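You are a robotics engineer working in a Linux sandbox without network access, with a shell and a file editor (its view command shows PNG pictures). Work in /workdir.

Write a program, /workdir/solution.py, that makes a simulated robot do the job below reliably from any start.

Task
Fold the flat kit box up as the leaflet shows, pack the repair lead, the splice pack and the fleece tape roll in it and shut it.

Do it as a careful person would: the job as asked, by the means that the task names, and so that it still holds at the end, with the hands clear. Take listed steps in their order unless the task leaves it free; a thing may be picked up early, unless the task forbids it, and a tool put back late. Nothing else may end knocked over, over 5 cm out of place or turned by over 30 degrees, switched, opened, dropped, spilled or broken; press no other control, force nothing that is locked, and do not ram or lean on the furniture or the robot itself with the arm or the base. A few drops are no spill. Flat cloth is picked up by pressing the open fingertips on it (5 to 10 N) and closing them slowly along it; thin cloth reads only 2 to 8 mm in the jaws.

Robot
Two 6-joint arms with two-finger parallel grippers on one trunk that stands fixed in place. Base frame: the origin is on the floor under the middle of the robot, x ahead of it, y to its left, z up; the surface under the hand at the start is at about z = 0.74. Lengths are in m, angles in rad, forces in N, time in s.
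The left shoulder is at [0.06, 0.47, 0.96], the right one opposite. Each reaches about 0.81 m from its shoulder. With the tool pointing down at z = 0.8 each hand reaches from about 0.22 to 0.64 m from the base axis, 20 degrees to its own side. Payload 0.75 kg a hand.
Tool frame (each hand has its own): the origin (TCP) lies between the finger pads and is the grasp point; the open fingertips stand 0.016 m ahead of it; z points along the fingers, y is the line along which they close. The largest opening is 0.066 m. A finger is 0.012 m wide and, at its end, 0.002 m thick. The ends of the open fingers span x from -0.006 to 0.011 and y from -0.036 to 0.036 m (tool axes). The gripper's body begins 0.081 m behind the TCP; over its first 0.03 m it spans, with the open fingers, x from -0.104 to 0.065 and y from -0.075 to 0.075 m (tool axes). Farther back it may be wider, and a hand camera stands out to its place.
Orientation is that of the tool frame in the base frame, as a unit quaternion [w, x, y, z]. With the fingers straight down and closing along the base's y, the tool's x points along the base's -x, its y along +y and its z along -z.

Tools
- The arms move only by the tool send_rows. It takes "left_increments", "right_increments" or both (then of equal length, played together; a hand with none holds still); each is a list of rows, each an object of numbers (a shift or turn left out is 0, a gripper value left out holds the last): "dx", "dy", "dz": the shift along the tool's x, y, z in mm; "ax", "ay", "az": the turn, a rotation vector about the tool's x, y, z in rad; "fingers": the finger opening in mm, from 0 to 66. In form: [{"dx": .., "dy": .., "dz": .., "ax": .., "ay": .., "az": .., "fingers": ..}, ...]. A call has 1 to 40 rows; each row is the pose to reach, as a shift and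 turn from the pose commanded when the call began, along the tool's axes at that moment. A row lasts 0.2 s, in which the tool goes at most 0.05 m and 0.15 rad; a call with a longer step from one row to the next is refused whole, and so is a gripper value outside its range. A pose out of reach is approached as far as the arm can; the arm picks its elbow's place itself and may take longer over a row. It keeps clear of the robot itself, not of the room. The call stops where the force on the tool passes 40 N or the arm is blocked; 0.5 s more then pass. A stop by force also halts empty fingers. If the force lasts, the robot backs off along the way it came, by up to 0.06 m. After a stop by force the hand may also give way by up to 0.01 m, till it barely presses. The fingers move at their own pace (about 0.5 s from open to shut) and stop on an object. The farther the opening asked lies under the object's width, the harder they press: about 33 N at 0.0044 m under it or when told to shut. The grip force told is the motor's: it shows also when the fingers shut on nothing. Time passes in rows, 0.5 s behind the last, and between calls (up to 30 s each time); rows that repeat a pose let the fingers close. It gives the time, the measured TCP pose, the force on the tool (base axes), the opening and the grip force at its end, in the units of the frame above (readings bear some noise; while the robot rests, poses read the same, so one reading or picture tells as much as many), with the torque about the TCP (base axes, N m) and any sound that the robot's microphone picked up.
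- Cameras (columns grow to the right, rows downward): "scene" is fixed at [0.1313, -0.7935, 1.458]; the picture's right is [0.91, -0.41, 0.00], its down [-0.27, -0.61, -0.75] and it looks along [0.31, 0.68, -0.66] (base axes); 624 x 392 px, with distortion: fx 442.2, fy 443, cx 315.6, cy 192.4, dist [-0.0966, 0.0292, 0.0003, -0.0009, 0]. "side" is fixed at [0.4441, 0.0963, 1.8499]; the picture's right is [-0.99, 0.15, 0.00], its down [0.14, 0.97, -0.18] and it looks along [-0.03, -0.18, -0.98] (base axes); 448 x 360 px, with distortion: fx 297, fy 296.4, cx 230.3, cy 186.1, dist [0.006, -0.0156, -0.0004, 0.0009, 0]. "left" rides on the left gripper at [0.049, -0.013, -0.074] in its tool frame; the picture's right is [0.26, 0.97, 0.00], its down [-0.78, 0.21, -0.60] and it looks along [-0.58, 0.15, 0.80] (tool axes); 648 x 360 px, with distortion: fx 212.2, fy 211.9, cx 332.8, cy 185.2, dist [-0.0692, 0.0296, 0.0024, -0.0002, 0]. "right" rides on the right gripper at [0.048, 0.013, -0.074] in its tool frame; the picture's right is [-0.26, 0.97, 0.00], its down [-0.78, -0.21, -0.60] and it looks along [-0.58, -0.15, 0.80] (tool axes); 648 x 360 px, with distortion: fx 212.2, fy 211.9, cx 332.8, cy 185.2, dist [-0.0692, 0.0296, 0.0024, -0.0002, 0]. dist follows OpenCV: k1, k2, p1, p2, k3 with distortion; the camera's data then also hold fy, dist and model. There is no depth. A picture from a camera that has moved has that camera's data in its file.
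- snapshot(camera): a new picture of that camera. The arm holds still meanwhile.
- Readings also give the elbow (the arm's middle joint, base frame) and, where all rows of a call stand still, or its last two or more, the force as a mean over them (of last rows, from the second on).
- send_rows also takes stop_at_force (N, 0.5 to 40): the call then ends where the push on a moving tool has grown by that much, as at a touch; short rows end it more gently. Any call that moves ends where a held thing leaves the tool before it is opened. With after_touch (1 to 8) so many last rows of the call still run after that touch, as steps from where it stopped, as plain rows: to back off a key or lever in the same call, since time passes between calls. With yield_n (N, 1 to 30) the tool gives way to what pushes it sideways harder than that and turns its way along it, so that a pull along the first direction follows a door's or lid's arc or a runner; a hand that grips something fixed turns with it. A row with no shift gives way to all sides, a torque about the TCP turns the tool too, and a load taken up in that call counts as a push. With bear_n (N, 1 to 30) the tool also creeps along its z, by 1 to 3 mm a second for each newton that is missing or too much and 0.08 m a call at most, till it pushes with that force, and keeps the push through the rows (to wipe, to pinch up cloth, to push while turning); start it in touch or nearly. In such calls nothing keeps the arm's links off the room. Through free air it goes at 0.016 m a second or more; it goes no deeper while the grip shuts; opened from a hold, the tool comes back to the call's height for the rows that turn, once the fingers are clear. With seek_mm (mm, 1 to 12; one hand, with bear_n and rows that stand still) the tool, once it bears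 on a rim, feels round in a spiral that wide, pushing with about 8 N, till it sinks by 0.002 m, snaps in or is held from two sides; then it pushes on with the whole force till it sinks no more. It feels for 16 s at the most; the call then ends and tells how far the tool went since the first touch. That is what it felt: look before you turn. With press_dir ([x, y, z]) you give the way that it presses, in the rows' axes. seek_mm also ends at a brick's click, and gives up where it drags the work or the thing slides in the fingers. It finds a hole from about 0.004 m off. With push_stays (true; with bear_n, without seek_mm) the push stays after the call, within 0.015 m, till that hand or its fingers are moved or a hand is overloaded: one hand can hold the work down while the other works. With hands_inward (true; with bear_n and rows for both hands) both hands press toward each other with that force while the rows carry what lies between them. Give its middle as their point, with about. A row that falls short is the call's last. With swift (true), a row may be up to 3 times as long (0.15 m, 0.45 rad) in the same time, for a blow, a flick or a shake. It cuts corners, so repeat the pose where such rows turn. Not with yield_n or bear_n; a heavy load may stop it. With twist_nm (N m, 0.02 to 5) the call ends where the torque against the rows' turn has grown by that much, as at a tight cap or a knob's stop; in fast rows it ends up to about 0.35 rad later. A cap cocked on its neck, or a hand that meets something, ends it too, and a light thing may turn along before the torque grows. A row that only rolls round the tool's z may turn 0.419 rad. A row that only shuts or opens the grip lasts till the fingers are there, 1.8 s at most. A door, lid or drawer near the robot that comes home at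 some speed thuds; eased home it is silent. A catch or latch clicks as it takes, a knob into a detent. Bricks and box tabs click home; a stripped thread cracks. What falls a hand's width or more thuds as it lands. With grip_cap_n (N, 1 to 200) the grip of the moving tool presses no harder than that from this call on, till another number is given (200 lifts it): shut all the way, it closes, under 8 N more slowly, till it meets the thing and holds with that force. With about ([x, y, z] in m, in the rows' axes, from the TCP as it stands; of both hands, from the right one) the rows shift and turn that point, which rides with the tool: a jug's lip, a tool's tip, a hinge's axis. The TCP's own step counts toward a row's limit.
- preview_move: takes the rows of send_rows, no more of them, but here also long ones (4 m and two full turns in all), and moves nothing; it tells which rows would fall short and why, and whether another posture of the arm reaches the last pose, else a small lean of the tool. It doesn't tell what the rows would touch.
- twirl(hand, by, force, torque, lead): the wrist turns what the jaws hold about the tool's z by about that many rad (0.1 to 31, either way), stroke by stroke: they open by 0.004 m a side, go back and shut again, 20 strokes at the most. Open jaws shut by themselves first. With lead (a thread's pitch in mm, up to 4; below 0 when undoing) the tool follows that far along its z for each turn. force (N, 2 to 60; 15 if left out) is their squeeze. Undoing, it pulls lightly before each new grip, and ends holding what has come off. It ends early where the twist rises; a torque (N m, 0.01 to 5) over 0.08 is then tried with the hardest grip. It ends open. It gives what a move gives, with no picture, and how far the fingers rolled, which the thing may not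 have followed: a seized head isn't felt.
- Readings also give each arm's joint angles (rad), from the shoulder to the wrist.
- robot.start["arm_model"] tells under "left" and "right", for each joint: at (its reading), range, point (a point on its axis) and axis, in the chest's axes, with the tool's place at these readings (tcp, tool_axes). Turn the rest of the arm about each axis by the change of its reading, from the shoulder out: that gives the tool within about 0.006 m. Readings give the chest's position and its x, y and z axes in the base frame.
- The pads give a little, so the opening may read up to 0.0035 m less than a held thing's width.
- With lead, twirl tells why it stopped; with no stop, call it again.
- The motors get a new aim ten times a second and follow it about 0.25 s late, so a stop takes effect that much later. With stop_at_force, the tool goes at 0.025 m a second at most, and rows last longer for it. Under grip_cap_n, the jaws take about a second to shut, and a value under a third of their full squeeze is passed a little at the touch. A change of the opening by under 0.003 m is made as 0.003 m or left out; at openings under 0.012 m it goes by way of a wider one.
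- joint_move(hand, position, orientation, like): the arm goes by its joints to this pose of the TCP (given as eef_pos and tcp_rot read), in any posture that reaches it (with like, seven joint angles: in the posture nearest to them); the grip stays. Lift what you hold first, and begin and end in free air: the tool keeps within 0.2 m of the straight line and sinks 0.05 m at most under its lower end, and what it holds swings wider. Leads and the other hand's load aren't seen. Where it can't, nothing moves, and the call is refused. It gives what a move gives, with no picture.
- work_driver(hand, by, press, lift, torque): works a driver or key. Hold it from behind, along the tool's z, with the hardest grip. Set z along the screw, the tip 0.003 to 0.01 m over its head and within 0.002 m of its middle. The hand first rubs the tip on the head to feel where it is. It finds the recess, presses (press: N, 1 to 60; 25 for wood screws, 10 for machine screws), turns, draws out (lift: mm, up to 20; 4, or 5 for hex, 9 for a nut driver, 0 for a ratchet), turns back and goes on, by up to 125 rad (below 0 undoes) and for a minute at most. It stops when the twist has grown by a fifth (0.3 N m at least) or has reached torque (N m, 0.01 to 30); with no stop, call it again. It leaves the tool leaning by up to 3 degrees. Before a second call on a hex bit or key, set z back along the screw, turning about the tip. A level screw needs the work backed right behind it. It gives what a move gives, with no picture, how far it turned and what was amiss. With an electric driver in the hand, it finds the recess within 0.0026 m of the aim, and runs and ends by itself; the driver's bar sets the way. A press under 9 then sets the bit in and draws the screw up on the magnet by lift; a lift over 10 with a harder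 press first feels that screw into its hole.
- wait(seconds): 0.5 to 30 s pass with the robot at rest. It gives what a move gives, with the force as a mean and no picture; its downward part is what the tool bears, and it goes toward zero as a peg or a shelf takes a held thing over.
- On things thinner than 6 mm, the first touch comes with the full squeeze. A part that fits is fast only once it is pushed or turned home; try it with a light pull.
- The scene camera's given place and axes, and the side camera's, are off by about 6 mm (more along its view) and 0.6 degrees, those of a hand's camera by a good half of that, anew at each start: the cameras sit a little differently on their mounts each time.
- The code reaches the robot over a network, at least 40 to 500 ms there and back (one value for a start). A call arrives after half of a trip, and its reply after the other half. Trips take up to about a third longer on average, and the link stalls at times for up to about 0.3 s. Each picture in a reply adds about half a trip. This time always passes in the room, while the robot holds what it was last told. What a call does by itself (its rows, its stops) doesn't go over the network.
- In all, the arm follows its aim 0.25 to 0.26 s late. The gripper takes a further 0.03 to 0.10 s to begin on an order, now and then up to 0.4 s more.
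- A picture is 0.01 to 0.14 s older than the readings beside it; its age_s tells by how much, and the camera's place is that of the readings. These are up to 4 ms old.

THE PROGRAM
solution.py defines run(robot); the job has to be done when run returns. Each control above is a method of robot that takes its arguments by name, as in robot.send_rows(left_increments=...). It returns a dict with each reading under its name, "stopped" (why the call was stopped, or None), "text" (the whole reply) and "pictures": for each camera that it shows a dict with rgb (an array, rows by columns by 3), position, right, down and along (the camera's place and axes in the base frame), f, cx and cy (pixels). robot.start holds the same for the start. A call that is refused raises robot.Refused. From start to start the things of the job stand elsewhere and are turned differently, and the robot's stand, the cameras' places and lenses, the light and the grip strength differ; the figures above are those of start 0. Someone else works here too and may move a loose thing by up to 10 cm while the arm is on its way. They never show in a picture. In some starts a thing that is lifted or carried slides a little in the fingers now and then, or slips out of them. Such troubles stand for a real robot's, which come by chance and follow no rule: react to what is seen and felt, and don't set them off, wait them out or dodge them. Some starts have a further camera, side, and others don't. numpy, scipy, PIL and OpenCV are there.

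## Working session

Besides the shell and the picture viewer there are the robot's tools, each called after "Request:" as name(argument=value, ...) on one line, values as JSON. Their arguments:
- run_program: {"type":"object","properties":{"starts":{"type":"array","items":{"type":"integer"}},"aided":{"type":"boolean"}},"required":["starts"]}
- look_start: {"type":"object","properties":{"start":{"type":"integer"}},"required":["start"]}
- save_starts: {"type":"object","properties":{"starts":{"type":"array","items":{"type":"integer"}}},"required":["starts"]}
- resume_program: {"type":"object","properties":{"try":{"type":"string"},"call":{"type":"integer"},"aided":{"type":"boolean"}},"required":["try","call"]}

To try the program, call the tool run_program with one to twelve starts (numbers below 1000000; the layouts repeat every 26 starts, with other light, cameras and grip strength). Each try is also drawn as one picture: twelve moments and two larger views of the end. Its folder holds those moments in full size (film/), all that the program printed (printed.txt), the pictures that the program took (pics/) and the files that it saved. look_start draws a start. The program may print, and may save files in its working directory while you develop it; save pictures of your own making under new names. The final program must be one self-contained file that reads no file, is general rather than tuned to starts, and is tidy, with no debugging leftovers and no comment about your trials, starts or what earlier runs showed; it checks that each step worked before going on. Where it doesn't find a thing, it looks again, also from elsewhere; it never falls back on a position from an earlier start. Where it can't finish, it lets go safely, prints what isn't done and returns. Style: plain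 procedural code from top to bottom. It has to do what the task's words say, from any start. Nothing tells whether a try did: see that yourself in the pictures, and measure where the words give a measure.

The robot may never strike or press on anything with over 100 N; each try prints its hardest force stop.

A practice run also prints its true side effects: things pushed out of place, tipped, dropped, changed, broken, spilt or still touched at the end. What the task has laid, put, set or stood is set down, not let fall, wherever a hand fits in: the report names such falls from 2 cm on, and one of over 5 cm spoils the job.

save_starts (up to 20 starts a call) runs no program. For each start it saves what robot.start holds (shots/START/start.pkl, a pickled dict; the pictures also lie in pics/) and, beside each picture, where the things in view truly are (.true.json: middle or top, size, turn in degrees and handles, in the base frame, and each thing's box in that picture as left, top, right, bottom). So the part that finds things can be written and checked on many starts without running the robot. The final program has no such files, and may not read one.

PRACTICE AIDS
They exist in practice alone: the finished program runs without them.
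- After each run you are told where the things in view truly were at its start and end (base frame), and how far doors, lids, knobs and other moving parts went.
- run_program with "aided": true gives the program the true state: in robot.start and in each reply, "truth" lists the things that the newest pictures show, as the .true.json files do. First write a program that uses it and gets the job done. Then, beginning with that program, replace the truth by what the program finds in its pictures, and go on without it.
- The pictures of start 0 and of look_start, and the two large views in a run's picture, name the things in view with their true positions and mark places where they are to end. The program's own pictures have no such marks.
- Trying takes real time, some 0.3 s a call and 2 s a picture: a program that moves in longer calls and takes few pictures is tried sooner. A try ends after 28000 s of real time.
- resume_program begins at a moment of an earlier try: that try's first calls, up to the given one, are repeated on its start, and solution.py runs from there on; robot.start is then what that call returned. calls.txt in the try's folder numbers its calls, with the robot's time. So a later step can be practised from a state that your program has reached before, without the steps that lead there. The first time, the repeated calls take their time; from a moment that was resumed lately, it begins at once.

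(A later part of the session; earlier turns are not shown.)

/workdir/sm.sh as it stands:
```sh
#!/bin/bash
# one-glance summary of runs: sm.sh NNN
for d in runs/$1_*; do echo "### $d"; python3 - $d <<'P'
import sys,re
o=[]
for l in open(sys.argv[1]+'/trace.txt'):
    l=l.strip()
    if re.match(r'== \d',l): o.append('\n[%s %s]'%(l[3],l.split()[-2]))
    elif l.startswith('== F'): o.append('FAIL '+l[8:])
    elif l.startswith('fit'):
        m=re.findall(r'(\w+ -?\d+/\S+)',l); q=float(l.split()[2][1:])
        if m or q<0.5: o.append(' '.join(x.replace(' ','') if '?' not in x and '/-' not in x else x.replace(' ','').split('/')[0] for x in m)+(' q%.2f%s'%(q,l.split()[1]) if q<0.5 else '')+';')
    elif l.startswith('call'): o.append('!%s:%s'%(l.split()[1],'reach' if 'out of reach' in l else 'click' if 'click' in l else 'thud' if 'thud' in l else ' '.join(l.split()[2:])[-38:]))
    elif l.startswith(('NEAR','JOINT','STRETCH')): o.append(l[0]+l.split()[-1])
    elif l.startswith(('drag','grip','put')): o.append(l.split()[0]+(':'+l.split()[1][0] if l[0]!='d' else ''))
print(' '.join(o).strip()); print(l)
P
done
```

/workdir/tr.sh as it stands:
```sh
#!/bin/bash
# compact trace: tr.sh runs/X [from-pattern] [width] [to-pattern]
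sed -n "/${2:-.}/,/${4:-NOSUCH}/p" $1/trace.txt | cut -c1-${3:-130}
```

Request:
run_program(starts=[3,10,5,13], aided=true)

```text
start 3: the program ran to its end; ended at 671 s after 425 calls; force stops 1, the hardest at 40 N; side effects: none; picture: runs/060_start3/film.png
truly, at the start (base frame, m): flat kit box middle [0.447, 0.177, 0.741], turned 166.0 degrees; repair lead middle [0.337, 0.4, 0.75], turned 61.0 degrees; flat kit box inside top [0.447, 0.175, 0.743], turned 166.0 degrees; splice pack middle [0.569, 0.456, 0.751], turned 167.0 degrees; fleece tape roll middle [0.436, -0.308, 0.749], turned 92.0 degrees; flat kit box right front ear middle [0.355, 0.33, 0.741], turned to -0.0 degrees (shut 90.0, open 0.0); flat kit box lid middle [0.389, -0.063, 0.741], turned to 0.0 degrees (shut 90.0, open 0.0); flat kit box right side middle [0.325, 0.206, 0.741], turned to 0.0 degrees (shut 90.0, open 0.0); flat kit box right lid wing middle [0.275, -0.038, 0.741], turned to 0.0 degrees (shut 90.0, open 0.0); flat kit box front wall middle [0.477, 0.299, 0.741], turned to -0.0 degrees (shut 90.0, open 0.0); flat kit box back wall middle [0.417, 0.054, 0.741], turned to -0.0 degrees (shut 90.0, open 0.0); flat kit box wall top middle [0.484, 0.325, 0.741], turned to -0.0 degrees (shut 90.0, open 0.0); flat kit box inner wall middle [0.49, 0.351, 0.741], turned to 0.0 degrees (shut 90.0, open 0.0); flat kit box right back ear middle [0.296, 0.085, 0.741], turned to 0.0 degrees (shut 90.0, open 0.0); flat kit box lid flap middle [0.361, -0.175, 0.741], turned to 0.0 degrees (shut 90.0, open 0.0); flat kit box left lid wing middle [0.501, -0.093, 0.741], turned to 0.0 degrees (shut 90.0, open 0.0)
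truly, at the end (base frame, m): flat kit box middle [0.388, 0.034, 0.741], turned -180.0 degrees; repair lead middle [0.356, 0.459, 0.75], turned 1.0 degrees; flat kit box inside top [0.388, 0.032, 0.743], turned -180.0 degrees; splice pack middle [0.569, 0.456, 0.751], turned 167.0 degrees; fleece tape roll middle [0.376, -0.419, 0.749], turned 64.0 degrees; flat kit box wall top middle [0.387, 0.187, 0.742], turned to 0.6 degrees (shut 90.0, open 0.0); flat kit box inner wall middle [0.386, 0.214, 0.743], turned to 0.8 degrees (shut 90.0, open 0.0); flat kit box back wall middle [0.389, -0.092, 0.742], turned to 0.1 degrees (shut 90.0, open 0.0); flat kit box left back ear middle [0.465, -0.063, 0.768], turned to 91.8 degrees (shut 90.0, open 0.0); flat kit box front wall middle [0.387, 0.16, 0.742], turned to 0.8 degrees (shut 90.0, open 0.0); flat kit box right back ear middle [0.314, -0.064, 0.766], turned to 91.7 degrees (shut 90.0, open 0.0); flat kit box left front ear middle [0.461, 0.135, 0.768], turned to 86.3 degrees (shut 90.0, open 0.0); flat kit box right front ear middle [0.276, 0.159, 0.765], turned to -16.7 degrees (shut 90.0, open 0.0); flat kit box lid middle [0.39, -0.212, 0.742], turned to -0.1 degrees (shut 90.0, open 0.0); flat kit box left lid wing middle [0.506, -0.215, 0.742], turned to 1.1 degrees (shut 90.0, open 0.0); flat kit box right lid wing middle [0.274, -0.217, 0.742], turned to 0.2 degrees (shut 90.0, open 0.0)
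truly, parts that move: flat kit box right front ear turns from 90 (shut) to 0 (open) degrees: -0 at the start, -34.6 to -0 on the way, -16.7 at the end; flat kit box lid turns from 90 (shut) to 0 (open) degrees: 0 at the start, -0.1 to 0.1 on the way, -0.1 at the end; flat kit box right side turns from 90 (shut) to 0 (open) degrees: 0 at the start, 0 to 148.2 on the way, 88.5 at the end; flat kit box right lid wing turns from 90 (shut) to 0 (open) degrees: 0 at the start, 0 to 0.3 on the way, 0.2 at the end; flat kit box front wall turns from 90 (shut) to 0 (open) degrees: -0 at the start, -0 to 2 on the way, 0.8 at the end; flat kit box back wall turns from 90 (shut) to 0 (open) degrees: -0 at the start, -0.5 to 12.8 on the way, 0.1 at the end; flat kit box wall top turns from 90 (shut) to 0 (open) degrees: -0 at the start, -0 to 0.7 on the way, 0.6 at the end; flat kit box inner wall turns from 90 (shut) to 0 (open) degrees: 0 at the start, 0 to 0.9 on the way, 0.8 at the end
0#16 1#85 2#257 3#322 4#425 FAILED roll the front wall and lock it t669 stops 1

start 10: the program ran to its end; ended at 858 s after 595 calls; force stops 1, the hardest at 40 N; side effects: none; picture: runs/060_start10/film.png
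truly, at the start (base frame, m): flat kit box middle [0.495, -0.048, 0.741], turned 5.0 degrees; repair lead middle [0.441, 0.443, 0.75], turned -164.0 degrees; flat kit box inside top [0.495, -0.046, 0.743], turned 5.0 degrees; splice pack middle [0.644, 0.406, 0.751], turned 166.0 degrees; fleece tape roll middle [0.535, -0.428, 0.749], turned -154.0 degrees; flat kit box left lid wing middle [0.36, 0.192, 0.741], turned to 0.0 degrees (shut 90.0, open 0.0); flat kit box left front ear middle [0.38, -0.185, 0.741], turned to -0.0 degrees (shut 90.0, open 0.0); flat kit box left side middle [0.37, -0.058, 0.741], turned to 0.0 degrees (shut 90.0, open 0.0); flat kit box lid middle [0.476, 0.197, 0.741], turned to 0.0 degrees (shut 90.0, open 0.0); flat kit box lid flap middle [0.467, 0.313, 0.741], turned to 0.0 degrees (shut 90.0, open 0.0); flat kit box left back ear middle [0.36, 0.067, 0.741], turned to 0.0 degrees (shut 90.0, open 0.0); flat kit box back wall middle [0.485, 0.077, 0.741], turned to -0.0 degrees (shut 90.0, open 0.0); flat kit box front wall middle [0.505, -0.173, 0.741], turned to -0.0 degrees (shut 90.0, open 0.0); flat kit box wall top middle [0.507, -0.201, 0.741], turned to -0.0 degrees (shut 90.0, open 0.0); flat kit box inner wall middle [0.509, -0.228, 0.741], turned to 0.0 degrees (shut 90.0, open 0.0); flat kit box right lid wing middle [0.591, 0.21, 0.741], turned to 0.0 degrees (shut 90.0, open 0.0)
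truly, at the end (base frame, m): flat kit box middle [0.402, -0.001, 0.741], turned 0.0 degrees; repair lead middle [0.441, 0.443, 0.75], turned -164.0 degrees; flat kit box inside top [0.402, 0.0, 0.743], turned 0.0 degrees; splice pack middle [0.58, 0.537, 0.751], turned 90.0 degrees; fleece tape roll middle [0.535, -0.428, 0.749], turned -154.0 degrees; flat kit box wall top middle [0.402, -0.1, 0.79], turned to 80.7 degrees (shut 90.0, open 0.0); flat kit box front wall middle [0.402, -0.103, 0.766], turned to 89.5 degrees (shut 90.0, open 0.0); flat kit box inner wall middle [0.402, -0.096, 0.767], turned to 98.3 degrees (shut 90.0, open 0.0); flat kit box lid flap middle [0.402, 0.289, 0.906], turned to 62.8 degrees (shut 90.0, open 0.0); flat kit box left front ear middle [0.33, -0.1, 0.765], turned to 89.6 degrees (shut 90.0, open 0.0); flat kit box left side middle [0.3, -0.001, 0.766], turned to 90.2 degrees (shut 90.0, open 0.0); flat kit box right side middle [0.503, -0.001, 0.766], turned to 90.0 degrees (shut 90.0, open 0.0); flat kit box lid middle [0.402, 0.216, 0.829], turned to -0.7 degrees (shut 90.0, open 0.0); flat kit box right lid wing middle [0.498, 0.207, 0.846], turned to 92.5 degrees (shut 90.0, open 0.0); flat kit box left lid wing middle [0.306, 0.207, 0.846], turned to 94.9 degrees (shut 90.0, open 0.0); flat kit box left back ear middle [0.327, 0.096, 0.765], turned to 91.2 degrees (shut 90.0, open 0.0)
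truly, parts that move: flat kit box left lid wing turns from 90 (shut) to 0 (open) degrees: 0 at the start, -0.1 to 159.3 on the way, 94.9 at the end; flat kit box left front ear turns from 90 (shut) to 0 (open) degrees: -0 at the start, -27.3 to 132.5 on the way, 89.6 at the end; flat kit box left side turns from 90 (shut) to 0 (open) degrees: 0 at the start, 0 to 145.9 on the way, 90.2 at the end; flat kit box lid turns from 90 (shut) to 0 (open) degrees: 0 at the start, -10.5 to 14.2 on the way, -0.7 at the end; flat kit box lid flap turns from 90 (shut) to 0 (open) degrees: 0 at the start, 0 to 108.8 on the way, 62.8 at the end; flat kit box left back ear turns from 90 (shut) to 0 (open) degrees: 0 at the start, -27.2 to 155.7 on the way, 91.2 at the end; flat kit box back wall turns from 90 (shut) to 0 (open) degrees: -0 at the start, -11.2 to 90.5 on the way, 37.6 at the end; flat kit box front wall turns from 90 (shut) to 0 (open) degrees: -0 at the start, -0.2 to 90.9 on the way, 89.5 at the end
0#16 1#63 2#238 3#303 4#392 5#557 6#595 t857 stops 1

start 5: the program ran to its end; ended at 616 s after 377 calls; force stops 1, the hardest at 40 N; side effects: none; picture: runs/060_start5/film.png
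truly, at the start (base frame, m): flat kit box middle [0.379, 0.047, 0.741], turned -177.0 degrees; repair lead middle [0.352, 0.39, 0.75], turned 31.0 degrees; flat kit box inside top [0.379, 0.045, 0.743], turned -177.0 degrees; splice pack middle [0.516, 0.372, 0.751], turned 28.0 degrees; fleece tape roll middle [0.38, -0.417, 0.749], turned 105.0 degrees; flat kit box inner wall middle [0.369, 0.227, 0.741], turned to 0.0 degrees (shut 90.0, open 0.0); flat kit box wall top middle [0.37, 0.2, 0.741], turned to -0.0 degrees (shut 90.0, open 0.0); flat kit box front wall middle [0.372, 0.173, 0.741], turned to -0.0 degrees (shut 90.0, open 0.0); flat kit box right back ear middle [0.26, -0.085, 0.741], turned to 0.0 degrees (shut 90.0, open 0.0); flat kit box left front ear middle [0.497, 0.181, 0.741], turned to -0.0 degrees (shut 90.0, open 0.0); flat kit box right front ear middle [0.246, 0.168, 0.741], turned to -0.0 degrees (shut 90.0, open 0.0); flat kit box back wall middle [0.385, -0.078, 0.741], turned to -0.0 degrees (shut 90.0, open 0.0); flat kit box right side middle [0.253, 0.04, 0.741], turned to 0.0 degrees (shut 90.0, open 0.0); flat kit box right lid wing middle [0.276, -0.208, 0.741], turned to 0.0 degrees (shut 90.0, open 0.0); flat kit box lid middle [0.392, -0.199, 0.741], turned to 0.0 degrees (shut 90.0, open 0.0); flat kit box left side middle [0.504, 0.054, 0.741], turned to 0.0 degrees (shut 90.0, open 0.0)
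truly, at the end (base frame, m): flat kit box middle [0.385, 0.035, 0.741], turned 180.0 degrees; repair lead middle [0.352, 0.39, 0.75], turned 31.0 degrees; flat kit box inside top [0.385, 0.034, 0.743], turned 180.0 degrees; splice pack middle [0.516, 0.372, 0.751], turned 28.0 degrees; fleece tape roll middle [0.38, -0.417, 0.749], turned 105.0 degrees; flat kit box left back ear middle [0.461, -0.063, 0.768], turned to 90.4 degrees (shut 90.0, open 0.0); flat kit box back wall middle [0.384, -0.09, 0.742], turned to 0.1 degrees (shut 90.0, open 0.0); flat kit box right back ear middle [0.309, -0.062, 0.767], turned to 90.7 degrees (shut 90.0, open 0.0); flat kit box wall top middle [0.385, 0.189, 0.742], turned to 0.6 degrees (shut 90.0, open 0.0); flat kit box inner wall middle [0.385, 0.215, 0.743], turned to 0.7 degrees (shut 90.0, open 0.0); flat kit box right front ear middle [0.311, 0.139, 0.767], turned to 80.1 degrees (shut 90.0, open 0.0); flat kit box left front ear middle [0.46, 0.137, 0.768], turned to 83.7 degrees (shut 90.0, open 0.0); flat kit box front wall middle [0.385, 0.161, 0.742], turned to 0.8 degrees (shut 90.0, open 0.0); flat kit box lid middle [0.384, -0.211, 0.742], turned to -0.1 degrees (shut 90.0, open 0.0); flat kit box left lid wing middle [0.5, -0.214, 0.742], turned to 1.1 degrees (shut 90.0, open 0.0); flat kit box right lid wing middle [0.268, -0.214, 0.742], turned to 0.3 degrees (shut 90.0, open 0.0)
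truly, parts that move: flat kit box inner wall turns from 90 (shut) to 0 (open) degrees: 0 at the start, -0.1 to 0.8 on the way, 0.7 at the end; flat kit box wall top turns from 90 (shut) to 0 (open) degrees: -0 at the start, -0 to 0.7 on the way, 0.6 at the end; flat kit box front wall turns from 90 (shut) to 0 (open) degrees: -0 at the start, -0.1 to 2.5 on the way, 0.8 at the end; flat kit box right back ear turns from 90 (shut) to 0 (open) degrees: 0 at the start, -27.9 to 152.9 on the way, 90.7 at the end; flat kit box left front ear turns from 90 (shut) to 0 (open) degrees: -0 at the start, -17.2 to 141.5 on the way, 83.7 at the end; flat kit box right front ear turns from 90 (shut) to 0 (open) degrees: -0 at the start, -27.9 to 137.2 on the way, 80.1 at the end; flat kit box back wall turns from 90 (shut) to 0 (open) degrees: -0 at the start, -0.1 to 12.5 on the way, 0.1 at the end; flat kit box right side turns from 90 (shut) to 0 (open) degrees: 0 at the start, 0 to 146.4 on the way, 87.7 at the end
0#16 1#45 2#209 3#274 4#377 FAILED roll the front wall and lock it t614 stops 1

start 13: the program ran to its end; ended at 908 s after 572 calls; force stops 0; side effects: none; picture: runs/060_start13/film.png
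truly, at the start (base frame, m): flat kit box middle [0.489, 0.014, 0.741], turned 175.0 degrees; repair lead middle [0.644, 0.325, 0.75], turned -1.0 degrees; flat kit box inside top [0.489, 0.013, 0.743], turned 175.0 degrees; splice pack middle [0.448, 0.341, 0.751], turned 167.0 degrees; fleece tape roll middle [0.561, -0.529, 0.749], turned -141.0 degrees; flat kit box right back ear middle [0.354, -0.1, 0.741], turned to 0.0 degrees (shut 90.0, open 0.0); flat kit box right lid wing middle [0.353, -0.225, 0.741], turned to 0.0 degrees (shut 90.0, open 0.0); flat kit box back wall middle [0.479, -0.111, 0.741], turned to -0.0 degrees (shut 90.0, open 0.0); flat kit box right side middle [0.364, 0.025, 0.741], turned to 0.0 degrees (shut 90.0, open 0.0); flat kit box lid middle [0.469, -0.231, 0.741], turned to 0.0 degrees (shut 90.0, open 0.0); flat kit box right front ear middle [0.375, 0.152, 0.741], turned to -0.0 degrees (shut 90.0, open 0.0); flat kit box lid flap middle [0.46, -0.347, 0.741], turned to 0.0 degrees (shut 90.0, open 0.0); flat kit box left back ear middle [0.604, -0.121, 0.741], turned to 0.0 degrees (shut 90.0, open 0.0); flat kit box left lid wing middle [0.585, -0.244, 0.741], turned to 0.0 degrees (shut 90.0, open 0.0); flat kit box front wall middle [0.5, 0.14, 0.741], turned to -0.0 degrees (shut 90.0, open 0.0); flat kit box wall top middle [0.502, 0.167, 0.741], turned to -0.0 degrees (shut 90.0, open 0.0)
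truly, at the end (base frame, m): flat kit box middle [0.395, 0.002, 0.741], turned 180.0 degrees; repair lead middle [0.574, 0.48, 0.75], turned -1.0 degrees; flat kit box inside top [0.395, 0.0, 0.743], turned 180.0 degrees; splice pack middle [0.455, 0.382, 0.751], turned -179.0 degrees; fleece tape roll middle [0.561, -0.529, 0.749], turned -141.0 degrees; flat kit box wall top middle [0.395, 0.1, 0.79], turned to 80.4 degrees (shut 90.0, open 0.0); flat kit box front wall middle [0.395, 0.104, 0.766], turned to 89.5 degrees (shut 90.0, open 0.0); flat kit box inner wall middle [0.395, 0.097, 0.767], turned to 98.6 degrees (shut 90.0, open 0.0); flat kit box lid flap middle [0.394, -0.291, 0.903], turned to 63.3 degrees (shut 90.0, open 0.0); flat kit box right side middle [0.293, 0.002, 0.766], turned to 89.6 degrees (shut 90.0, open 0.0); flat kit box left side middle [0.497, 0.002, 0.766], turned to 89.5 degrees (shut 90.0, open 0.0); flat kit box lid middle [0.394, -0.217, 0.827], turned to -1.0 degrees (shut 90.0, open 0.0); flat kit box left lid wing middle [0.489, -0.209, 0.844], turned to 96.4 degrees (shut 90.0, open 0.0); flat kit box right lid wing middle [0.298, -0.208, 0.844], turned to 92.9 degrees (shut 90.0, open 0.0); flat kit box right back ear middle [0.32, -0.096, 0.766], turned to 89.4 degrees (shut 90.0, open 0.0); flat kit box left back ear middle [0.469, -0.096, 0.766], turned to 90.8 degrees (shut 90.0, open 0.0)
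truly, parts that move: flat kit box right back ear turns from 90 (shut) to 0 (open) degrees: 0 at the start, -27.9 to 151.4 on the way, 89.4 at the end; flat kit box right lid wing turns from 90 (shut) to 0 (open) degrees: 0 at the start, 0 to 156.2 on the way, 92.9 at the end; flat kit box back wall turns from 90 (shut) to 0 (open) degrees: -0 at the start, -13.1 to 37.7 on the way, 36.8 at the end; flat kit box right side turns from 90 (shut) to 0 (open) degrees: 0 at the start, 0 to 146.3 on the way, 89.6 at the end; flat kit box lid turns from 90 (shut) to 0 (open) degrees: 0 at the start, -6 to 14.3 on the way, -1 at the end; flat kit box right front ear turns from 90 (shut) to 0 (open) degrees: -0 at the start, -27.9 to 136.2 on the way, 89.6 at the end; flat kit box lid flap turns from 90 (shut) to 0 (open) degrees: 0 at the start, 0 to 109.5 on the way, 63.3 at the end; flat kit box left back ear turns from 90 (shut) to 0 (open) degrees: 0 at the start, -18.8 to 153.8 on the way, 90.8 at the end
0#16 1#74 2#207 3#272 4#370 5#534 6#572 t907 stops 0
```

```bash
cd /workdir && ./sm.sh 060; ./tr.sh runs/060_start3 '== 3' 140 | head -50; ./tr.sh runs/060_start5 '== 4' 140 | head -30
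```

```text
### runs/060_start10
[0 #0] 
[1 #16] grip:s put:s 
[2 #63] nesi7; !130:d in row 1 (right hand): force at 40 N nesi24; N164 N165 N166 nesi113 q0.49#174;  q0.40#186;  q0.40#186; fasi25 q0.43#209; fasi25 q0.43#209; N227 N228 N229 fasi85 q0.46#237; 
[3 #238] nesi74 fasi80 nefrea75/78 fafrea83/86; nesi92 fasi86 nebaea93/92 fabaea88/89; 
[4 #303] !383:click 
[5 #392] newi21; N442 newi95/95; fawi21; N500 N501 fawi94/93; fl25/24; N547 N548 fl65/63; 
[6 #557] ba37;
== True Flw=92 Fs=90 Nbe=91 Nfe=90 Nlw=95 Ns=90 flap=63 fw=90 in=98 top=81 |402 -1 741 0 t0
### runs/060_start13
[0 #0] 
[1 #16] grip:s put:s drag 
[2 #74] nesi16; N133 N134 N135 N136 nesi112/87 q0.47#144;  q0.42#156;  q0.42#156; fasi22 q0.45#178; N196 N197 fasi56/85 q0.32#206; fasi85/85 q0.43#206; 
[3 #207] nesi72 fasi80/79 nefrea78/81 fafrea84/83; nesi88 fasi86 nebaea82/89 fabaea85/92; 
[4 #272] !361:click 
[5 #370] newi25; N419 N420 newi93/93; fawi23; N479 fawi97/97; fl19/23; fl63/64; 
[6 #534] ba36;
== True Ffe=90 Flw=96 Fs=90 Nfe=90 Nlw=93 Ns=90 flap=63 fw=90 in=99 lid=-1 top=80 |395 2 741 180 t0
### runs/060_start3
[0 #0] 
[1 #16] grip:r put:r grip:f put:f 
[2 #85] !101:ed in row 3 (left hand): force at 40 N nesi1; nesi9; nesi20; N184 N185 N186 N187 nesi113/88; N203  q0.49#206; fasi23; N248 fasi85/85 q0.47#256; 
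[3 #257] nesi63 fasi78/78 nefrea77 fafrea89/88; nesi89 fasi86 nebaea83/92 fabaea85/92; 
[4 #322]  q0.46#424; FAIL  Fbe=92 Ffe=86 Flw=1 Nbe=92 Nfe=-17 |388 34 741 -180 t0
== False Fbe=92 Ffe=86 Flw=1 Nbe=92 Nfe=-17 |388 34 741 -180 t0
### runs/060_start5
[0 #0] 
[1 #16] 
[2 #45] nesi7; !83:ed in row 2 (left hand): force at 40 N nesi13; nesi22; N117 N136 N137 N138 N139 nesi87; N155 N156 fasi23; fasi83; 
[3 #209] nesi81 fasi81 nefrea80/80 fafrea84/84; nesi88 fasi85 nebaea89/91 fabaea84/90; 
[4 #274]  q0.45#376; FAIL  Fbe=90 Ffe=84 Flw=1 Nbe=91 Nfe=80 |385 35 741 180 t0
== False Fbe=90 Ffe=84 Flw=1 Nbe=91 Nfe=80 |385 35 741 180 t0
== 3 fold the ears in #257 t400
  ear Fbe=-7 Ffe=-7 Fs=85 Nbe=-16 Nfe=-17 Ns=76 #271 w65.8 g0 F9
  ear Fbe=-7 Ffe=88 Fs=78 Nbe=-16 Nfe=-17 Ns=77 #279 w65.8 g0 F9
fit #283 q0.56 392 32 181.8 d1 1 -0.2 nesi 63/77? fasi 78/78 nefrea 77/-17 fafrea 89/88
  resync [  0.   0.   0. -11.   0.  13.] #286 w60.0 g0 F12
  ear Ffe=87 Fs=78 Nbe=92 Nfe=-17 Ns=75 #297 w65.8 g0 F8
  ear Fbe=92 Ffe=87 Fs=75 Nbe=92 Nfe=-17 Ns=75 #305 w65.8 g0 F9
  side Fbe=92 Ffe=87 Flw=1 Fs=92 Nbe=92 Nfe=-17 Ns=76 #310 w66.0 g1 F29
  side Fbe=92 Ffe=86 Fs=86 Nbe=92 Nfe=-17 Ns=92 #316 w66.0 g1 F24
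fit #321 q0.70 390 37 180.9 d2 0 -0.1 nesi 89/92? fasi 86/86? nebaea 83/92 fabaea 85/92
== True Fbe=92 Ffe=86 Flw=1 Nbe=92 Nfe=-17 |388 37 741 -179 t0
== 4 roll the front wall and lock it #322 t548
  wall #332 w1.8 g33 F7
  tilt Fbe=92 Ffe=86 Fs=86 Nbe=92 Nfe=-17 Ns=79 #334 w0.0 g18 F6
  under Fbe=92 Ffe=86 Fs=86 Nbe=92 Nfe=-17 Ns=79 #336 w0.0 g18 F12
  down Fbe=92 Ffe=86 Fs=86 Nbe=92 Nfe=-17 Ns=91 #338 w0.0 g18 F13
  raise Fbe=92 Ffe=86 Fs=86 Nbe=92 Nfe=-17 Ns=91 #340 w0.0 g18 F10
  raise Fbe=92 Ffe=86 Fs=86 Nbe=92 Nfe=-17 Ns=91 #342 w0.0 g18 F9
  raise Fbe=92 Ffe=86 Fs=86 Nbe=92 Nfe=-17 Ns=91 #344 w0.0 g19 F10
  raise Fbe=92 Ffe=86 Fs=86 Nbe=92 Nfe=-17 Ns=91 #346 w0.0 g19 F10
  raise Fbe=92 Ffe=86 Fs=86 Nbe=92 Nfe=-17 Ns=91 #348 w0.0 g18 F9
  raise Fbe=92 Ffe=86 Fs=86 Nbe=92 Nfe=-17 Ns=91 #350 w0.0 g18 F6
  raise Fbe=92 Ffe=86 Fs=86 Nbe=92 Nfe=-17 Ns=91 #352 w0.0 g18 F12
  raise Fbe=92 Ffe=86 Fs=86 Nbe=92 Nfe=-17 Ns=91 #354 w0.0 g18 F12
  roll 15 48 Fbe=92 Ffe=86 Fs=86 Nbe=92 Nfe=-17 Ns=91 #356 w48.0 g0 F6
  roll 30 48 Fbe=92 Ffe=86 Fs=86 Nbe=92 Nfe=-17 Ns=91 #358 w48.0 g0 F11
  roll 45 46 Fbe=92 Ffe=86 Fs=86 Nbe=92 Nfe=-17 Ns=91 #360 w45.0 g0 F11
  roll 60 45 Fbe=92 Ffe=86 Fs=86 Nbe=92 Nfe=-17 Ns=91 #362 w45.0 g0 F12
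  roll 75 44 Fbe=92 Ffe=86 Fs=86 Nbe=92 Nfe=-17 Ns=91 #364 w45.0 g0 F14
  roll 90 45 Fbe=92 Ffe=86 Fs=86 Nbe=92 Nfe=-17 Ns=91 #366 w45.0 g0 F14
  roll 105 44 Fbe=92 Ffe=86 Fs=86 Nbe=92 Nfe=-17 Ns=91 #368 w42.0 g0 F15
  roll 120 43 Fbe=92 Ffe=86 Fs=86 Nbe=92 Nfe=-17 Ns=91 #370 w42.0 g0 F16
  roll 135 38 Fbe=92 Ffe=86 Fs=85 Nbe=92 Nfe=-17 Ns=91 #372 w35.0 g0 F6
  roll 150 31 Fbe=92 Ffe=86 Fs=85 Nbe=92 Nfe=-17 Ns=91 #374 w27.8 g0 F17
  close 28 Fbe=92 Ffe=86 Fs=85 Nbe=92 Nfe=-17 Ns=91 #377 w27.8 g0 F19
  close 22 Fbe=92 Ffe=86 Fs=85 Nbe=92 Nfe=-17 Ns=91 #379 w21.8 g0 F19
  close 16 Fbe=92 Ffe=86 Fs=85 Nbe=92 Nfe=-17 Ns=91 #381 w15.8 g0 F18
  close 10 Fbe=92 Ffe=86 Fs=85 Nbe=92 Nfe=-17 Ns=91 #383 w9.6 g0 F18
  close 0 Fbe=92 Ffe=86 Fs=85 Nbe=92 Nfe=-17 Ns=91 #385 w0.0 g26 F14
  lean 4 Fbe=92 Ffe=86 Fs=85 Nbe=92 Nfe=-17 Ns=91 #387 w0.0 g26 F17
  lean 8 Fbe=92 Ffe=86 Fs=85 Nbe=92 Nfe=-17 Ns=90 #389 w0.0 g26 F17
  lean 12 Fbe=92 Ffe=86 Fs=85 Nbe=92 Nfe=-17 Ns=90 #391 w0.0 g26 F17
  lean 6 Fbe=92 Ffe=86 Fs=85 Nbe=92 Nfe=-17 Ns=90 #393 w0.0 g26 F14
  lean 2 Fbe=92 Ffe=86 Fs=85 Nbe=92 Nfe=-17 Ns=90 #395 w0.0 g26 F15
  lean -2 Fbe=92 Ffe=86 Fs=85 Nbe=92 Nfe=-17 Ns=90 #397 w0.0 g26 F16
  lean -6 Fbe=92 Ffe=86 Fs=85 Nbe=92 Nfe=-17 Ns=90 #399 w0.0 g26 F16
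  lean -10 Fbe=92 Ffe=86 Fs=85 Nbe=92 Nfe=-17 Ns=90 #401 w0.0 g26 F17
  lean 4 Fbe=92 Ffe=86 Fs=85 Nbe=92 Nfe=-17 Ns=90 #403 w0.0 g25 F17
  lean 8 Fbe=92 Ffe=86 Fs=85 Nbe=92 Nfe=-17 Ns=90 #405 w0.0 g26 F17
  lean 12 Fbe=92 Ffe=86 Fs=85 Nbe=92 Nfe=-17 Ns=90 #407 w0.0 g26 F17
== 4 roll the front wall and lock it #274 t490
  wall #284 w1.8 g30 F13
  tilt Fbe=90 Ffe=84 Fs=85 Nbe=91 Nfe=80 Ns=79 #286 w0.0 g7 F5
  under Fbe=90 Ffe=84 Fs=85 Nbe=91 Nfe=80 Ns=79 #288 w0.0 g7 F12
  down Fbe=90 Ffe=84 Fs=85 Nbe=91 Nfe=80 Ns=91 #290 w0.0 g7 F11
  raise Fbe=90 Ffe=84 Fs=85 Nbe=91 Nfe=80 Ns=91 #292 w0.0 g6 F7
  raise Fbe=90 Ffe=84 Fs=85 Nbe=91 Nfe=80 Ns=91 #294 w0.0 g6 F8
  raise Fbe=90 Ffe=84 Fs=85 Nbe=91 Nfe=80 Ns=91 #296 w0.0 g7 F10
  raise Fbe=90 Ffe=84 Fs=85 Nbe=91 Nfe=80 Ns=91 #298 w0.0 g7 F8
  raise Fbe=90 Ffe=84 Fs=85 Nbe=91 Nfe=80 Ns=91 #300 w0.0 g7 F7
  raise Fbe=90 Ffe=84 Fs=85 Nbe=91 Nfe=80 Ns=91 #302 w0.0 g7 F8
  raise Fbe=90 Ffe=84 Fs=85 Nbe=91 Nfe=80 Ns=91 #304 w0.0 g7 F12
  raise Fbe=90 Ffe=84 Fs=85 Nbe=91 Nfe=80 Ns=91 #306 w0.0 g6 F11
  roll 15 48 Fbe=90 Ffe=84 Fs=85 Nbe=91 Nfe=80 Ns=91 #308 w47.3 g0 F6
  roll 30 48 Fbe=90 Ffe=84 Fs=85 Nbe=91 Nfe=80 Ns=91 #310 w47.3 g0 F11
  roll 45 46 Fbe=90 Ffe=84 Fs=85 Nbe=91 Nfe=80 Ns=91 #312 w47.3 g0 F12
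  roll 60 45 Fbe=90 Ffe=84 Fs=85 Nbe=91 Nfe=80 Ns=91 #314 w47.3 g0 F11
  roll 75 44 Fbe=90 Ffe=84 Fs=85 Nbe=91 Nfe=80 Ns=91 #316 w44.2 g0 F13
  roll 90 45 Fbe=90 Ffe=84 Fs=85 Nbe=91 Nfe=80 Ns=91 #318 w44.2 g0 F14
  roll 105 44 Fbe=90 Ffe=84 Fs=85 Nbe=91 Nfe=80 Ns=91 #320 w44.2 g0 F16
  roll 120 43 Fbe=90 Ffe=84 Fs=85 Nbe=91 Nfe=80 Ns=91 #322 w41.3 g0 F16
  roll 135 38 Fbe=90 Ffe=84 Fs=85 Nbe=91 Nfe=80 Ns=91 #324 w35.4 g0 F6
  roll 150 31 Fbe=90 Ffe=84 Fs=85 Nbe=91 Nfe=80 Ns=91 #326 w27.8 g0 F18
  close 28 Fbe=90 Ffe=84 Fs=85 Nbe=91 Nfe=80 Ns=91 #329 w27.8 g0 F20
  close 22 Fbe=90 Ffe=84 Fs=85 Nbe=91 Nfe=80 Ns=91 #331 w21.8 g0 F19
  close 16 Fbe=90 Ffe=84 Fs=85 Nbe=91 Nfe=80 Ns=91 #333 w15.9 g0 F18
  close 10 Fbe=90 Ffe=84 Fs=85 Nbe=91 Nfe=80 Ns=90 #335 w9.9 g0 F19
  close 0 Fbe=90 Ffe=84 Fs=85 Nbe=91 Nfe=80 Ns=90 #337 w0.0 g23 F15
  lean 4 Fbe=90 Ffe=84 Fs=85 Nbe=91 Nfe=80 Ns=90 #339 w0.0 g23 F18
  lean 8 Fbe=90 Ffe=84 Fs=85 Nbe=91 Nfe=80 Ns=90 #341 w0.0 g24 F17
```

```bash
cd /workdir && grep -h "^fit" runs/060_start3/trace.txt | sed -n 5,22p; echo; grep -E "prise|bench|top " runs/060_start3/trace.txt | cut -c1-100; cat sheet.py an_p.py; for s in 5 13; do grep -E "^  (wall|tilt|under|down) " runs/060_start$s/trace.txt | head -8 | cut -c1-110; done
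```

```text
fit #127 q0.70 446 60 177.9 d3 2 -0.1 nesi 9/0?
fit #138 q0.73 429 50 180.0 d2 2 -0.0
fit #157 q0.71 443 49 180.3 d2 2 -0.7 nesi 20/0?
fit #168 q0.71 433 50 180.1 d3 1 -0.9
fit #195 q0.55 429 43 180.4 d3 2 -0.6 nesi 113/88
fit #206 q0.49 407 52 180.0 d2 2 0.0
fit #228 q0.53 407 47 180.4 d3 2 -0.6 fasi 23/42?
fit #256 q0.47 400 41 181.2 d3 3 -0.8 fasi 85/85
fit #283 q0.56 392 32 181.8 d1 1 -0.2 nesi 63/77? fasi 78/78 nefrea 77/-17 fafrea 89/88
fit #321 q0.70 390 37 180.9 d2 0 -0.1 nesi 89/92? fasi 86/86? nebaea 83/92 fabaea 85/92
fit #424 q0.46 391 34 180.1 d3 0 0.1

  bench -2.5 #100 w65.8 g0 F21
  prise -2 -1.2 P26 #101 w59.8 g0 F2
  bench -2.2 #117 w65.8 g0 F11
  prise -2 -2.6 P28 #118 w58.4 g12 F38
  prise 8 -3.3 P19 #119 w57.6 g14 F33
  prise 22 -18.0 P14 #120 w42.0 g0 F24
  prise 42 -33.8 P11 #121 w23.6 g0 F25
  bench -1.5 #147 w66.0 g0 F19
  prise -2 -3.2 P24 #148 w58.4 g13 F23
  prise 8 -5.3 P22 #149 w56.2 g14 F27
  prise 22 -15.7 P19 #150 w44.8 g6 F31
  prise 42 -14.2 P16 #151 w43.6 g16 F35
  top Nbe=-28 Nfe=-28 Ns=146 #188 w66.0 g0 F16
  top Fbe=-11 Ffe=-11 Fs=140 Nbe=-16 Nfe=-16 Ns=88 #249 w66.0 g1 F18
import sys,pickle,cv2,numpy as np
# usage: sheet.py run [camera filter] [first call] [last call] -> v/a.jpg
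L=pickle.load(open(sys.argv[1]+'/log.pkl','rb'))
cams=sys.argv[2].split(',') if len(sys.argv)>2 else None
calls=[int(x) for x in sys.argv[3].split(',')] if len(sys.argv)>3 and ',' in sys.argv[3] else None
lo,hi=(int(x) for x in sys.argv[3].split('-')) if len(sys.argv)>3 and '-' in sys.argv[3] else (0,9999)
cols=int(sys.argv[4]) if len(sys.argv)>4 else 2
ims=[]
for e in L:
    if e[0]=='snap' and (not cams or cams==['all'] or e[1] in cams) and lo<=e[5]<=hi and (not calls or e[5] in calls):
        im=np.ascontiguousarray(e[2]['rgb'][...,::-1]); c=np.zeros((392,648,3),np.uint8); c[:im.shape[0],:im.shape[1]]=im
        cv2.putText(c,'%d %s %s'%(e[5],e[1],e[6]),(4,385),0,0.6,(0,255,255),2); ims.append(c)
while len(ims)%cols: ims.append(ims[0]*0)
S=np.vstack([np.hstack(ims[i:i+cols]) for i in range(0,len(ims),cols)])
if S.shape[1]>1500: S=cv2.resize(S,None,fx=1500/S.shape[1],fy=1500/S.shape[1],interpolation=cv2.INTER_AREA)
cv2.imwrite('v/a.jpg',S); print(S.shape)
import pickle,sys
for f in ('geo','cal','mot','trk'): exec(open('src/%s.py'%f).read())
L=pickle.load(open(sys.argv[1]+'/log.pkl','rb')); h=sys.argv[2]; lo,hi=map(int,sys.argv[3].split('-')); o=[float(x) for x in sys.argv[4].split(',')]
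for e in L:
    if e[0]=='snap': W.update(e[7])
    if e[0]=='state': W.update(e[2])
    if e[0]=='move' and lo<=e[4]<=hi:
        W['now']=r=e[2]; p,R=tip(h); out=way(*o,0); y=R[:,1]*np.sign(R[:,1]@out); w=r[h+'_grip_width']; F=np.array(r[h+'_wrist_force'])
        print(e[4],'in',local(p-y*w/2).round(1),'out',local(p+y*w/2).round(1),'tilt %.1f w%.1f g%.0f'%(np.degrees(np.arcsin(y[2])),w*1e3,r[h+'_grasp_force']),'Fout %.0f Fz %.0f |F| %.0f M %.2f'%(F@out,F[2],np.linalg.norm(F),np.array(r[h+'_moment'])@np.cross(out,UP)))
  wall #164 w1.8 g30 F7
  wall #284 w1.8 g30 F13
  tilt Fbe=90 Ffe=84 Fs=85 Nbe=91 Nfe=80 Ns=79 #286 w0.0 g7 F5
  under Fbe=90 Ffe=84 Fs=85 Nbe=91 Nfe=80 Ns=79 #288 w0.0 g7 F12
  down Fbe=90 Ffe=84 Fs=85 Nbe=91 Nfe=80 Ns=91 #290 w0.0 g7 F11
  wall #162 w1.8 g33 F7
  wall #282 w1.8 g32 F7
  tilt Fbe=92 Ffe=83 Fs=85 Nbe=89 Nfe=81 Ns=80 #284 w0.0 g22 F7
  under Fbe=92 Ffe=83 Fs=85 Nbe=89 Nfe=81 Ns=80 #286 w0.0 g22 F13
  down Fbe=92 Ffe=83 Fs=85 Nbe=89 Nfe=81 Ns=91 fw=10 in=6 top=6 #288 w0.0 g22 F12
  wall #387 w1.8 g33 F23
  wall #445 w1.8 g33 F8
  wall #493 w1.8 g33 F11
```

```bash
cd /workdir && python3 sheet.py runs/060_start5 all 286,288,290,292 2 && cp v/a.jpg v/b.jpg && python3 sheet.py runs/060_start13 all 284,286,288,290 2; python3 an_p.py runs/060_start5 left 280-292 0,1; python3 an_p.py runs/060_start13 left 278-290 0,1;  python3 an_p.py runs/060_start5 right 280-292 1,0; python3 an_p.py runs/060_start13 right 278-290 1,0
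```

```text
(784, 1296, 3)
(784, 1296, 3)
280 in [  -7.7 -217.     6.7] out [  -7.7 -217.     6.7] tilt 36.2 w0.0 g7 Fout -2 Fz 5 |F| 6 M 0.19
281 in [  -8.1 -217.1    6. ] out [  -8.1 -217.1    6. ] tilt 36.2 w0.0 g7 Fout -2 Fz 5 |F| 5 M 0.19
282 in [  -8.1 -217.1    6. ] out [  -8.1 -217.1    6. ] tilt 36.2 w0.0 g7 Fout -1 Fz 5 |F| 5 M 0.16
283 in [  -8.1 -217.1    6. ] out [  -8.1 -217.1    6. ] tilt 36.2 w0.0 g6 Fout -1 Fz 4 |F| 4 M 0.18
284 in [  -7.8 -217.4    5.8] out [  -7.8 -217.4    5.8] tilt 36.1 w0.0 g6 Fout -0 Fz 4 |F| 4 M 0.17
285 in [  -7.8 -217.4    5.8] out [  -7.8 -217.4    5.8] tilt 36.1 w0.0 g7 Fout -1 Fz 5 |F| 5 M 0.11
287 in [ -10.7 -196.9    6.1] out [ -10.7 -196.9    6.1] tilt 36.1 w0.0 g7 Fout -7 Fz 6 |F| 12 M 0.24
289 in [  -6.  -191.5   23.3] out [  -6.  -191.5   23.3] tilt 40.5 w0.0 g7 Fout 2 Fz -9 |F| 11 M -0.33
291 in [  -0.5 -187.3   31.3] out [  -0.5 -187.3   31.3] tilt 42.2 w0.0 g6 Fout 0 Fz -6 |F| 7 M -0.31
278 in [  -9.2 -216.4    4.5] out [  -9.2 -216.4    4.5] tilt 36.0 w0.0 g22 Fout -4 Fz 6 |F| 9 M 0.19
279 in [  -8.4 -216.2    4.8] out [  -8.4 -216.2    4.8] tilt 36.1 w0.0 g22 Fout -3 Fz 5 |F| 9 M 0.24
280 in [  -8.  -216.4    4.6] out [  -8.  -216.4    4.6] tilt 36.0 w0.0 g22 Fout -2 Fz 6 |F| 9 M 0.22
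281 in [  -7.2 -216.2    5. ] out [  -7.2 -216.2    5. ] tilt 36.0 w0.0 g22 Fout -3 Fz 6 |F| 8 M 0.14
282 in [  -7.2 -216.2    5. ] out [  -7.2 -216.2    5. ] tilt 36.0 w0.0 g22 Fout -2 Fz 5 |F| 7 M 0.12
283 in [  -7.6 -216.3    4.2] out [  -7.6 -216.3    4.2] tilt 36.0 w0.0 g22 Fout -2 Fz 5 |F| 7 M 0.12
285 in [  -7.4 -199.     4.8] out [  -7.4 -199.     4.8] tilt 35.7 w0.0 g22 Fout -10 Fz 6 |F| 13 M 0.27
287 in [ -10.4 -194.2   23. ] out [ -10.4 -194.2   23. ] tilt 40.6 w0.0 g22 Fout -2 Fz -9 |F| 12 M -0.12
289 in [   0.2 -187.8   33.3] out [   0.2 -187.8   33.3] tilt 42.4 w0.0 g21 Fout -3 Fz -9 |F| 10 M -0.31
280 in [-125.7   47.3   77.4] out [-89.6  47.1  77.4] tilt 0.0 w36.1 g0 Fout 3 Fz 5 |F| 7 M -0.16
281 in [-125.5   45.7   44.5] out [-89.4  45.4  44.5] tilt 0.0 w36.1 g0 Fout 2 Fz 5 |F| 6 M -0.18
282 in [-122.3   46.2   29.3] out [-86.2  46.   29.4] tilt 0.2 w36.1 g0 Fout -7 Fz 5 |F| 14 M -0.21
283 in [-120.8   43.2   24.9] out [-84.7  43.2  24.9] tilt 0.1 w36.1 g0 Fout -7 Fz 6 |F| 15 M -0.26
284 in [-102.6   42.4   24.9] out [-100.8   42.4   24.9] tilt 0.2 w1.8 g30 Fout -7 Fz 5 |F| 13 M 0.10
285 in [-101.6   44.    69.5] out [-99.8  44.   69.6] tilt 0.3 w1.8 g30 Fout -2 Fz -8 |F| 8 M 0.16
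287 in [-100.7   44.4   69.7] out [-98.9  44.5  69.7] tilt 0.3 w1.8 g30 Fout 1 Fz -8 |F| 9 M 0.17
289 in [-104.6   47.6   25.2] out [-102.8   47.6   25.1] tilt -0.8 w1.8 g30 Fout -5 Fz 17 |F| 21 M -0.40
291 in [-105.1   47.    25.2] out [-103.3   47.    25.2] tilt -0.7 w1.8 g30 Fout -4 Fz 16 |F| 19 M -0.41
278 in [-120.8   44.4   76. ] out [-85.   44.3  76.2] tilt 0.3 w35.8 g0 Fout 3 Fz 4 |F| 7 M -0.16
279 in [-121.    44.5   44.4] out [-85.2  44.4  44.6] tilt 0.2 w35.8 g0 Fout 4 Fz 4 |F| 7 M -0.18
280 in [-119.    45.8   31.2] out [-83.2  45.9  31.3] tilt 0.2 w35.8 g0 Fout 2 Fz 5 |F| 6 M -0.22
281 in [-122.2   45.9   23.2] out [-86.4  46.1  22.8] tilt -0.6 w35.8 g0 Fout -5 Fz 5 |F| 12 M -0.20
282 in [-104.1   43.8   23.7] out [-102.3   43.8   23.7] tilt -0.3 w1.8 g32 Fout -2 Fz 4 |F| 7 M -0.19
283 in [-105.5   44.2   67.6] out [-103.7   44.2   67.6] tilt 0.1 w1.8 g33 Fout 1 Fz -9 |F| 9 M 0.19
285 in [-105.5   44.1   67.9] out [-103.7   44.1   67.9] tilt -0.0 w1.8 g32 Fout 1 Fz -7 |F| 7 M 0.18
287 in [-108.7   48.3   23. ] out [-106.9   48.3   22.9] tilt -0.7 w1.8 g33 Fout -3 Fz 20 |F| 22 M -0.02
289 in [-107.    47.3   22.6] out [-105.    47.4   22.6] tilt -0.6 w2.0 g33 Fout -4 Fz 14 |F| 16 M 0.03
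```

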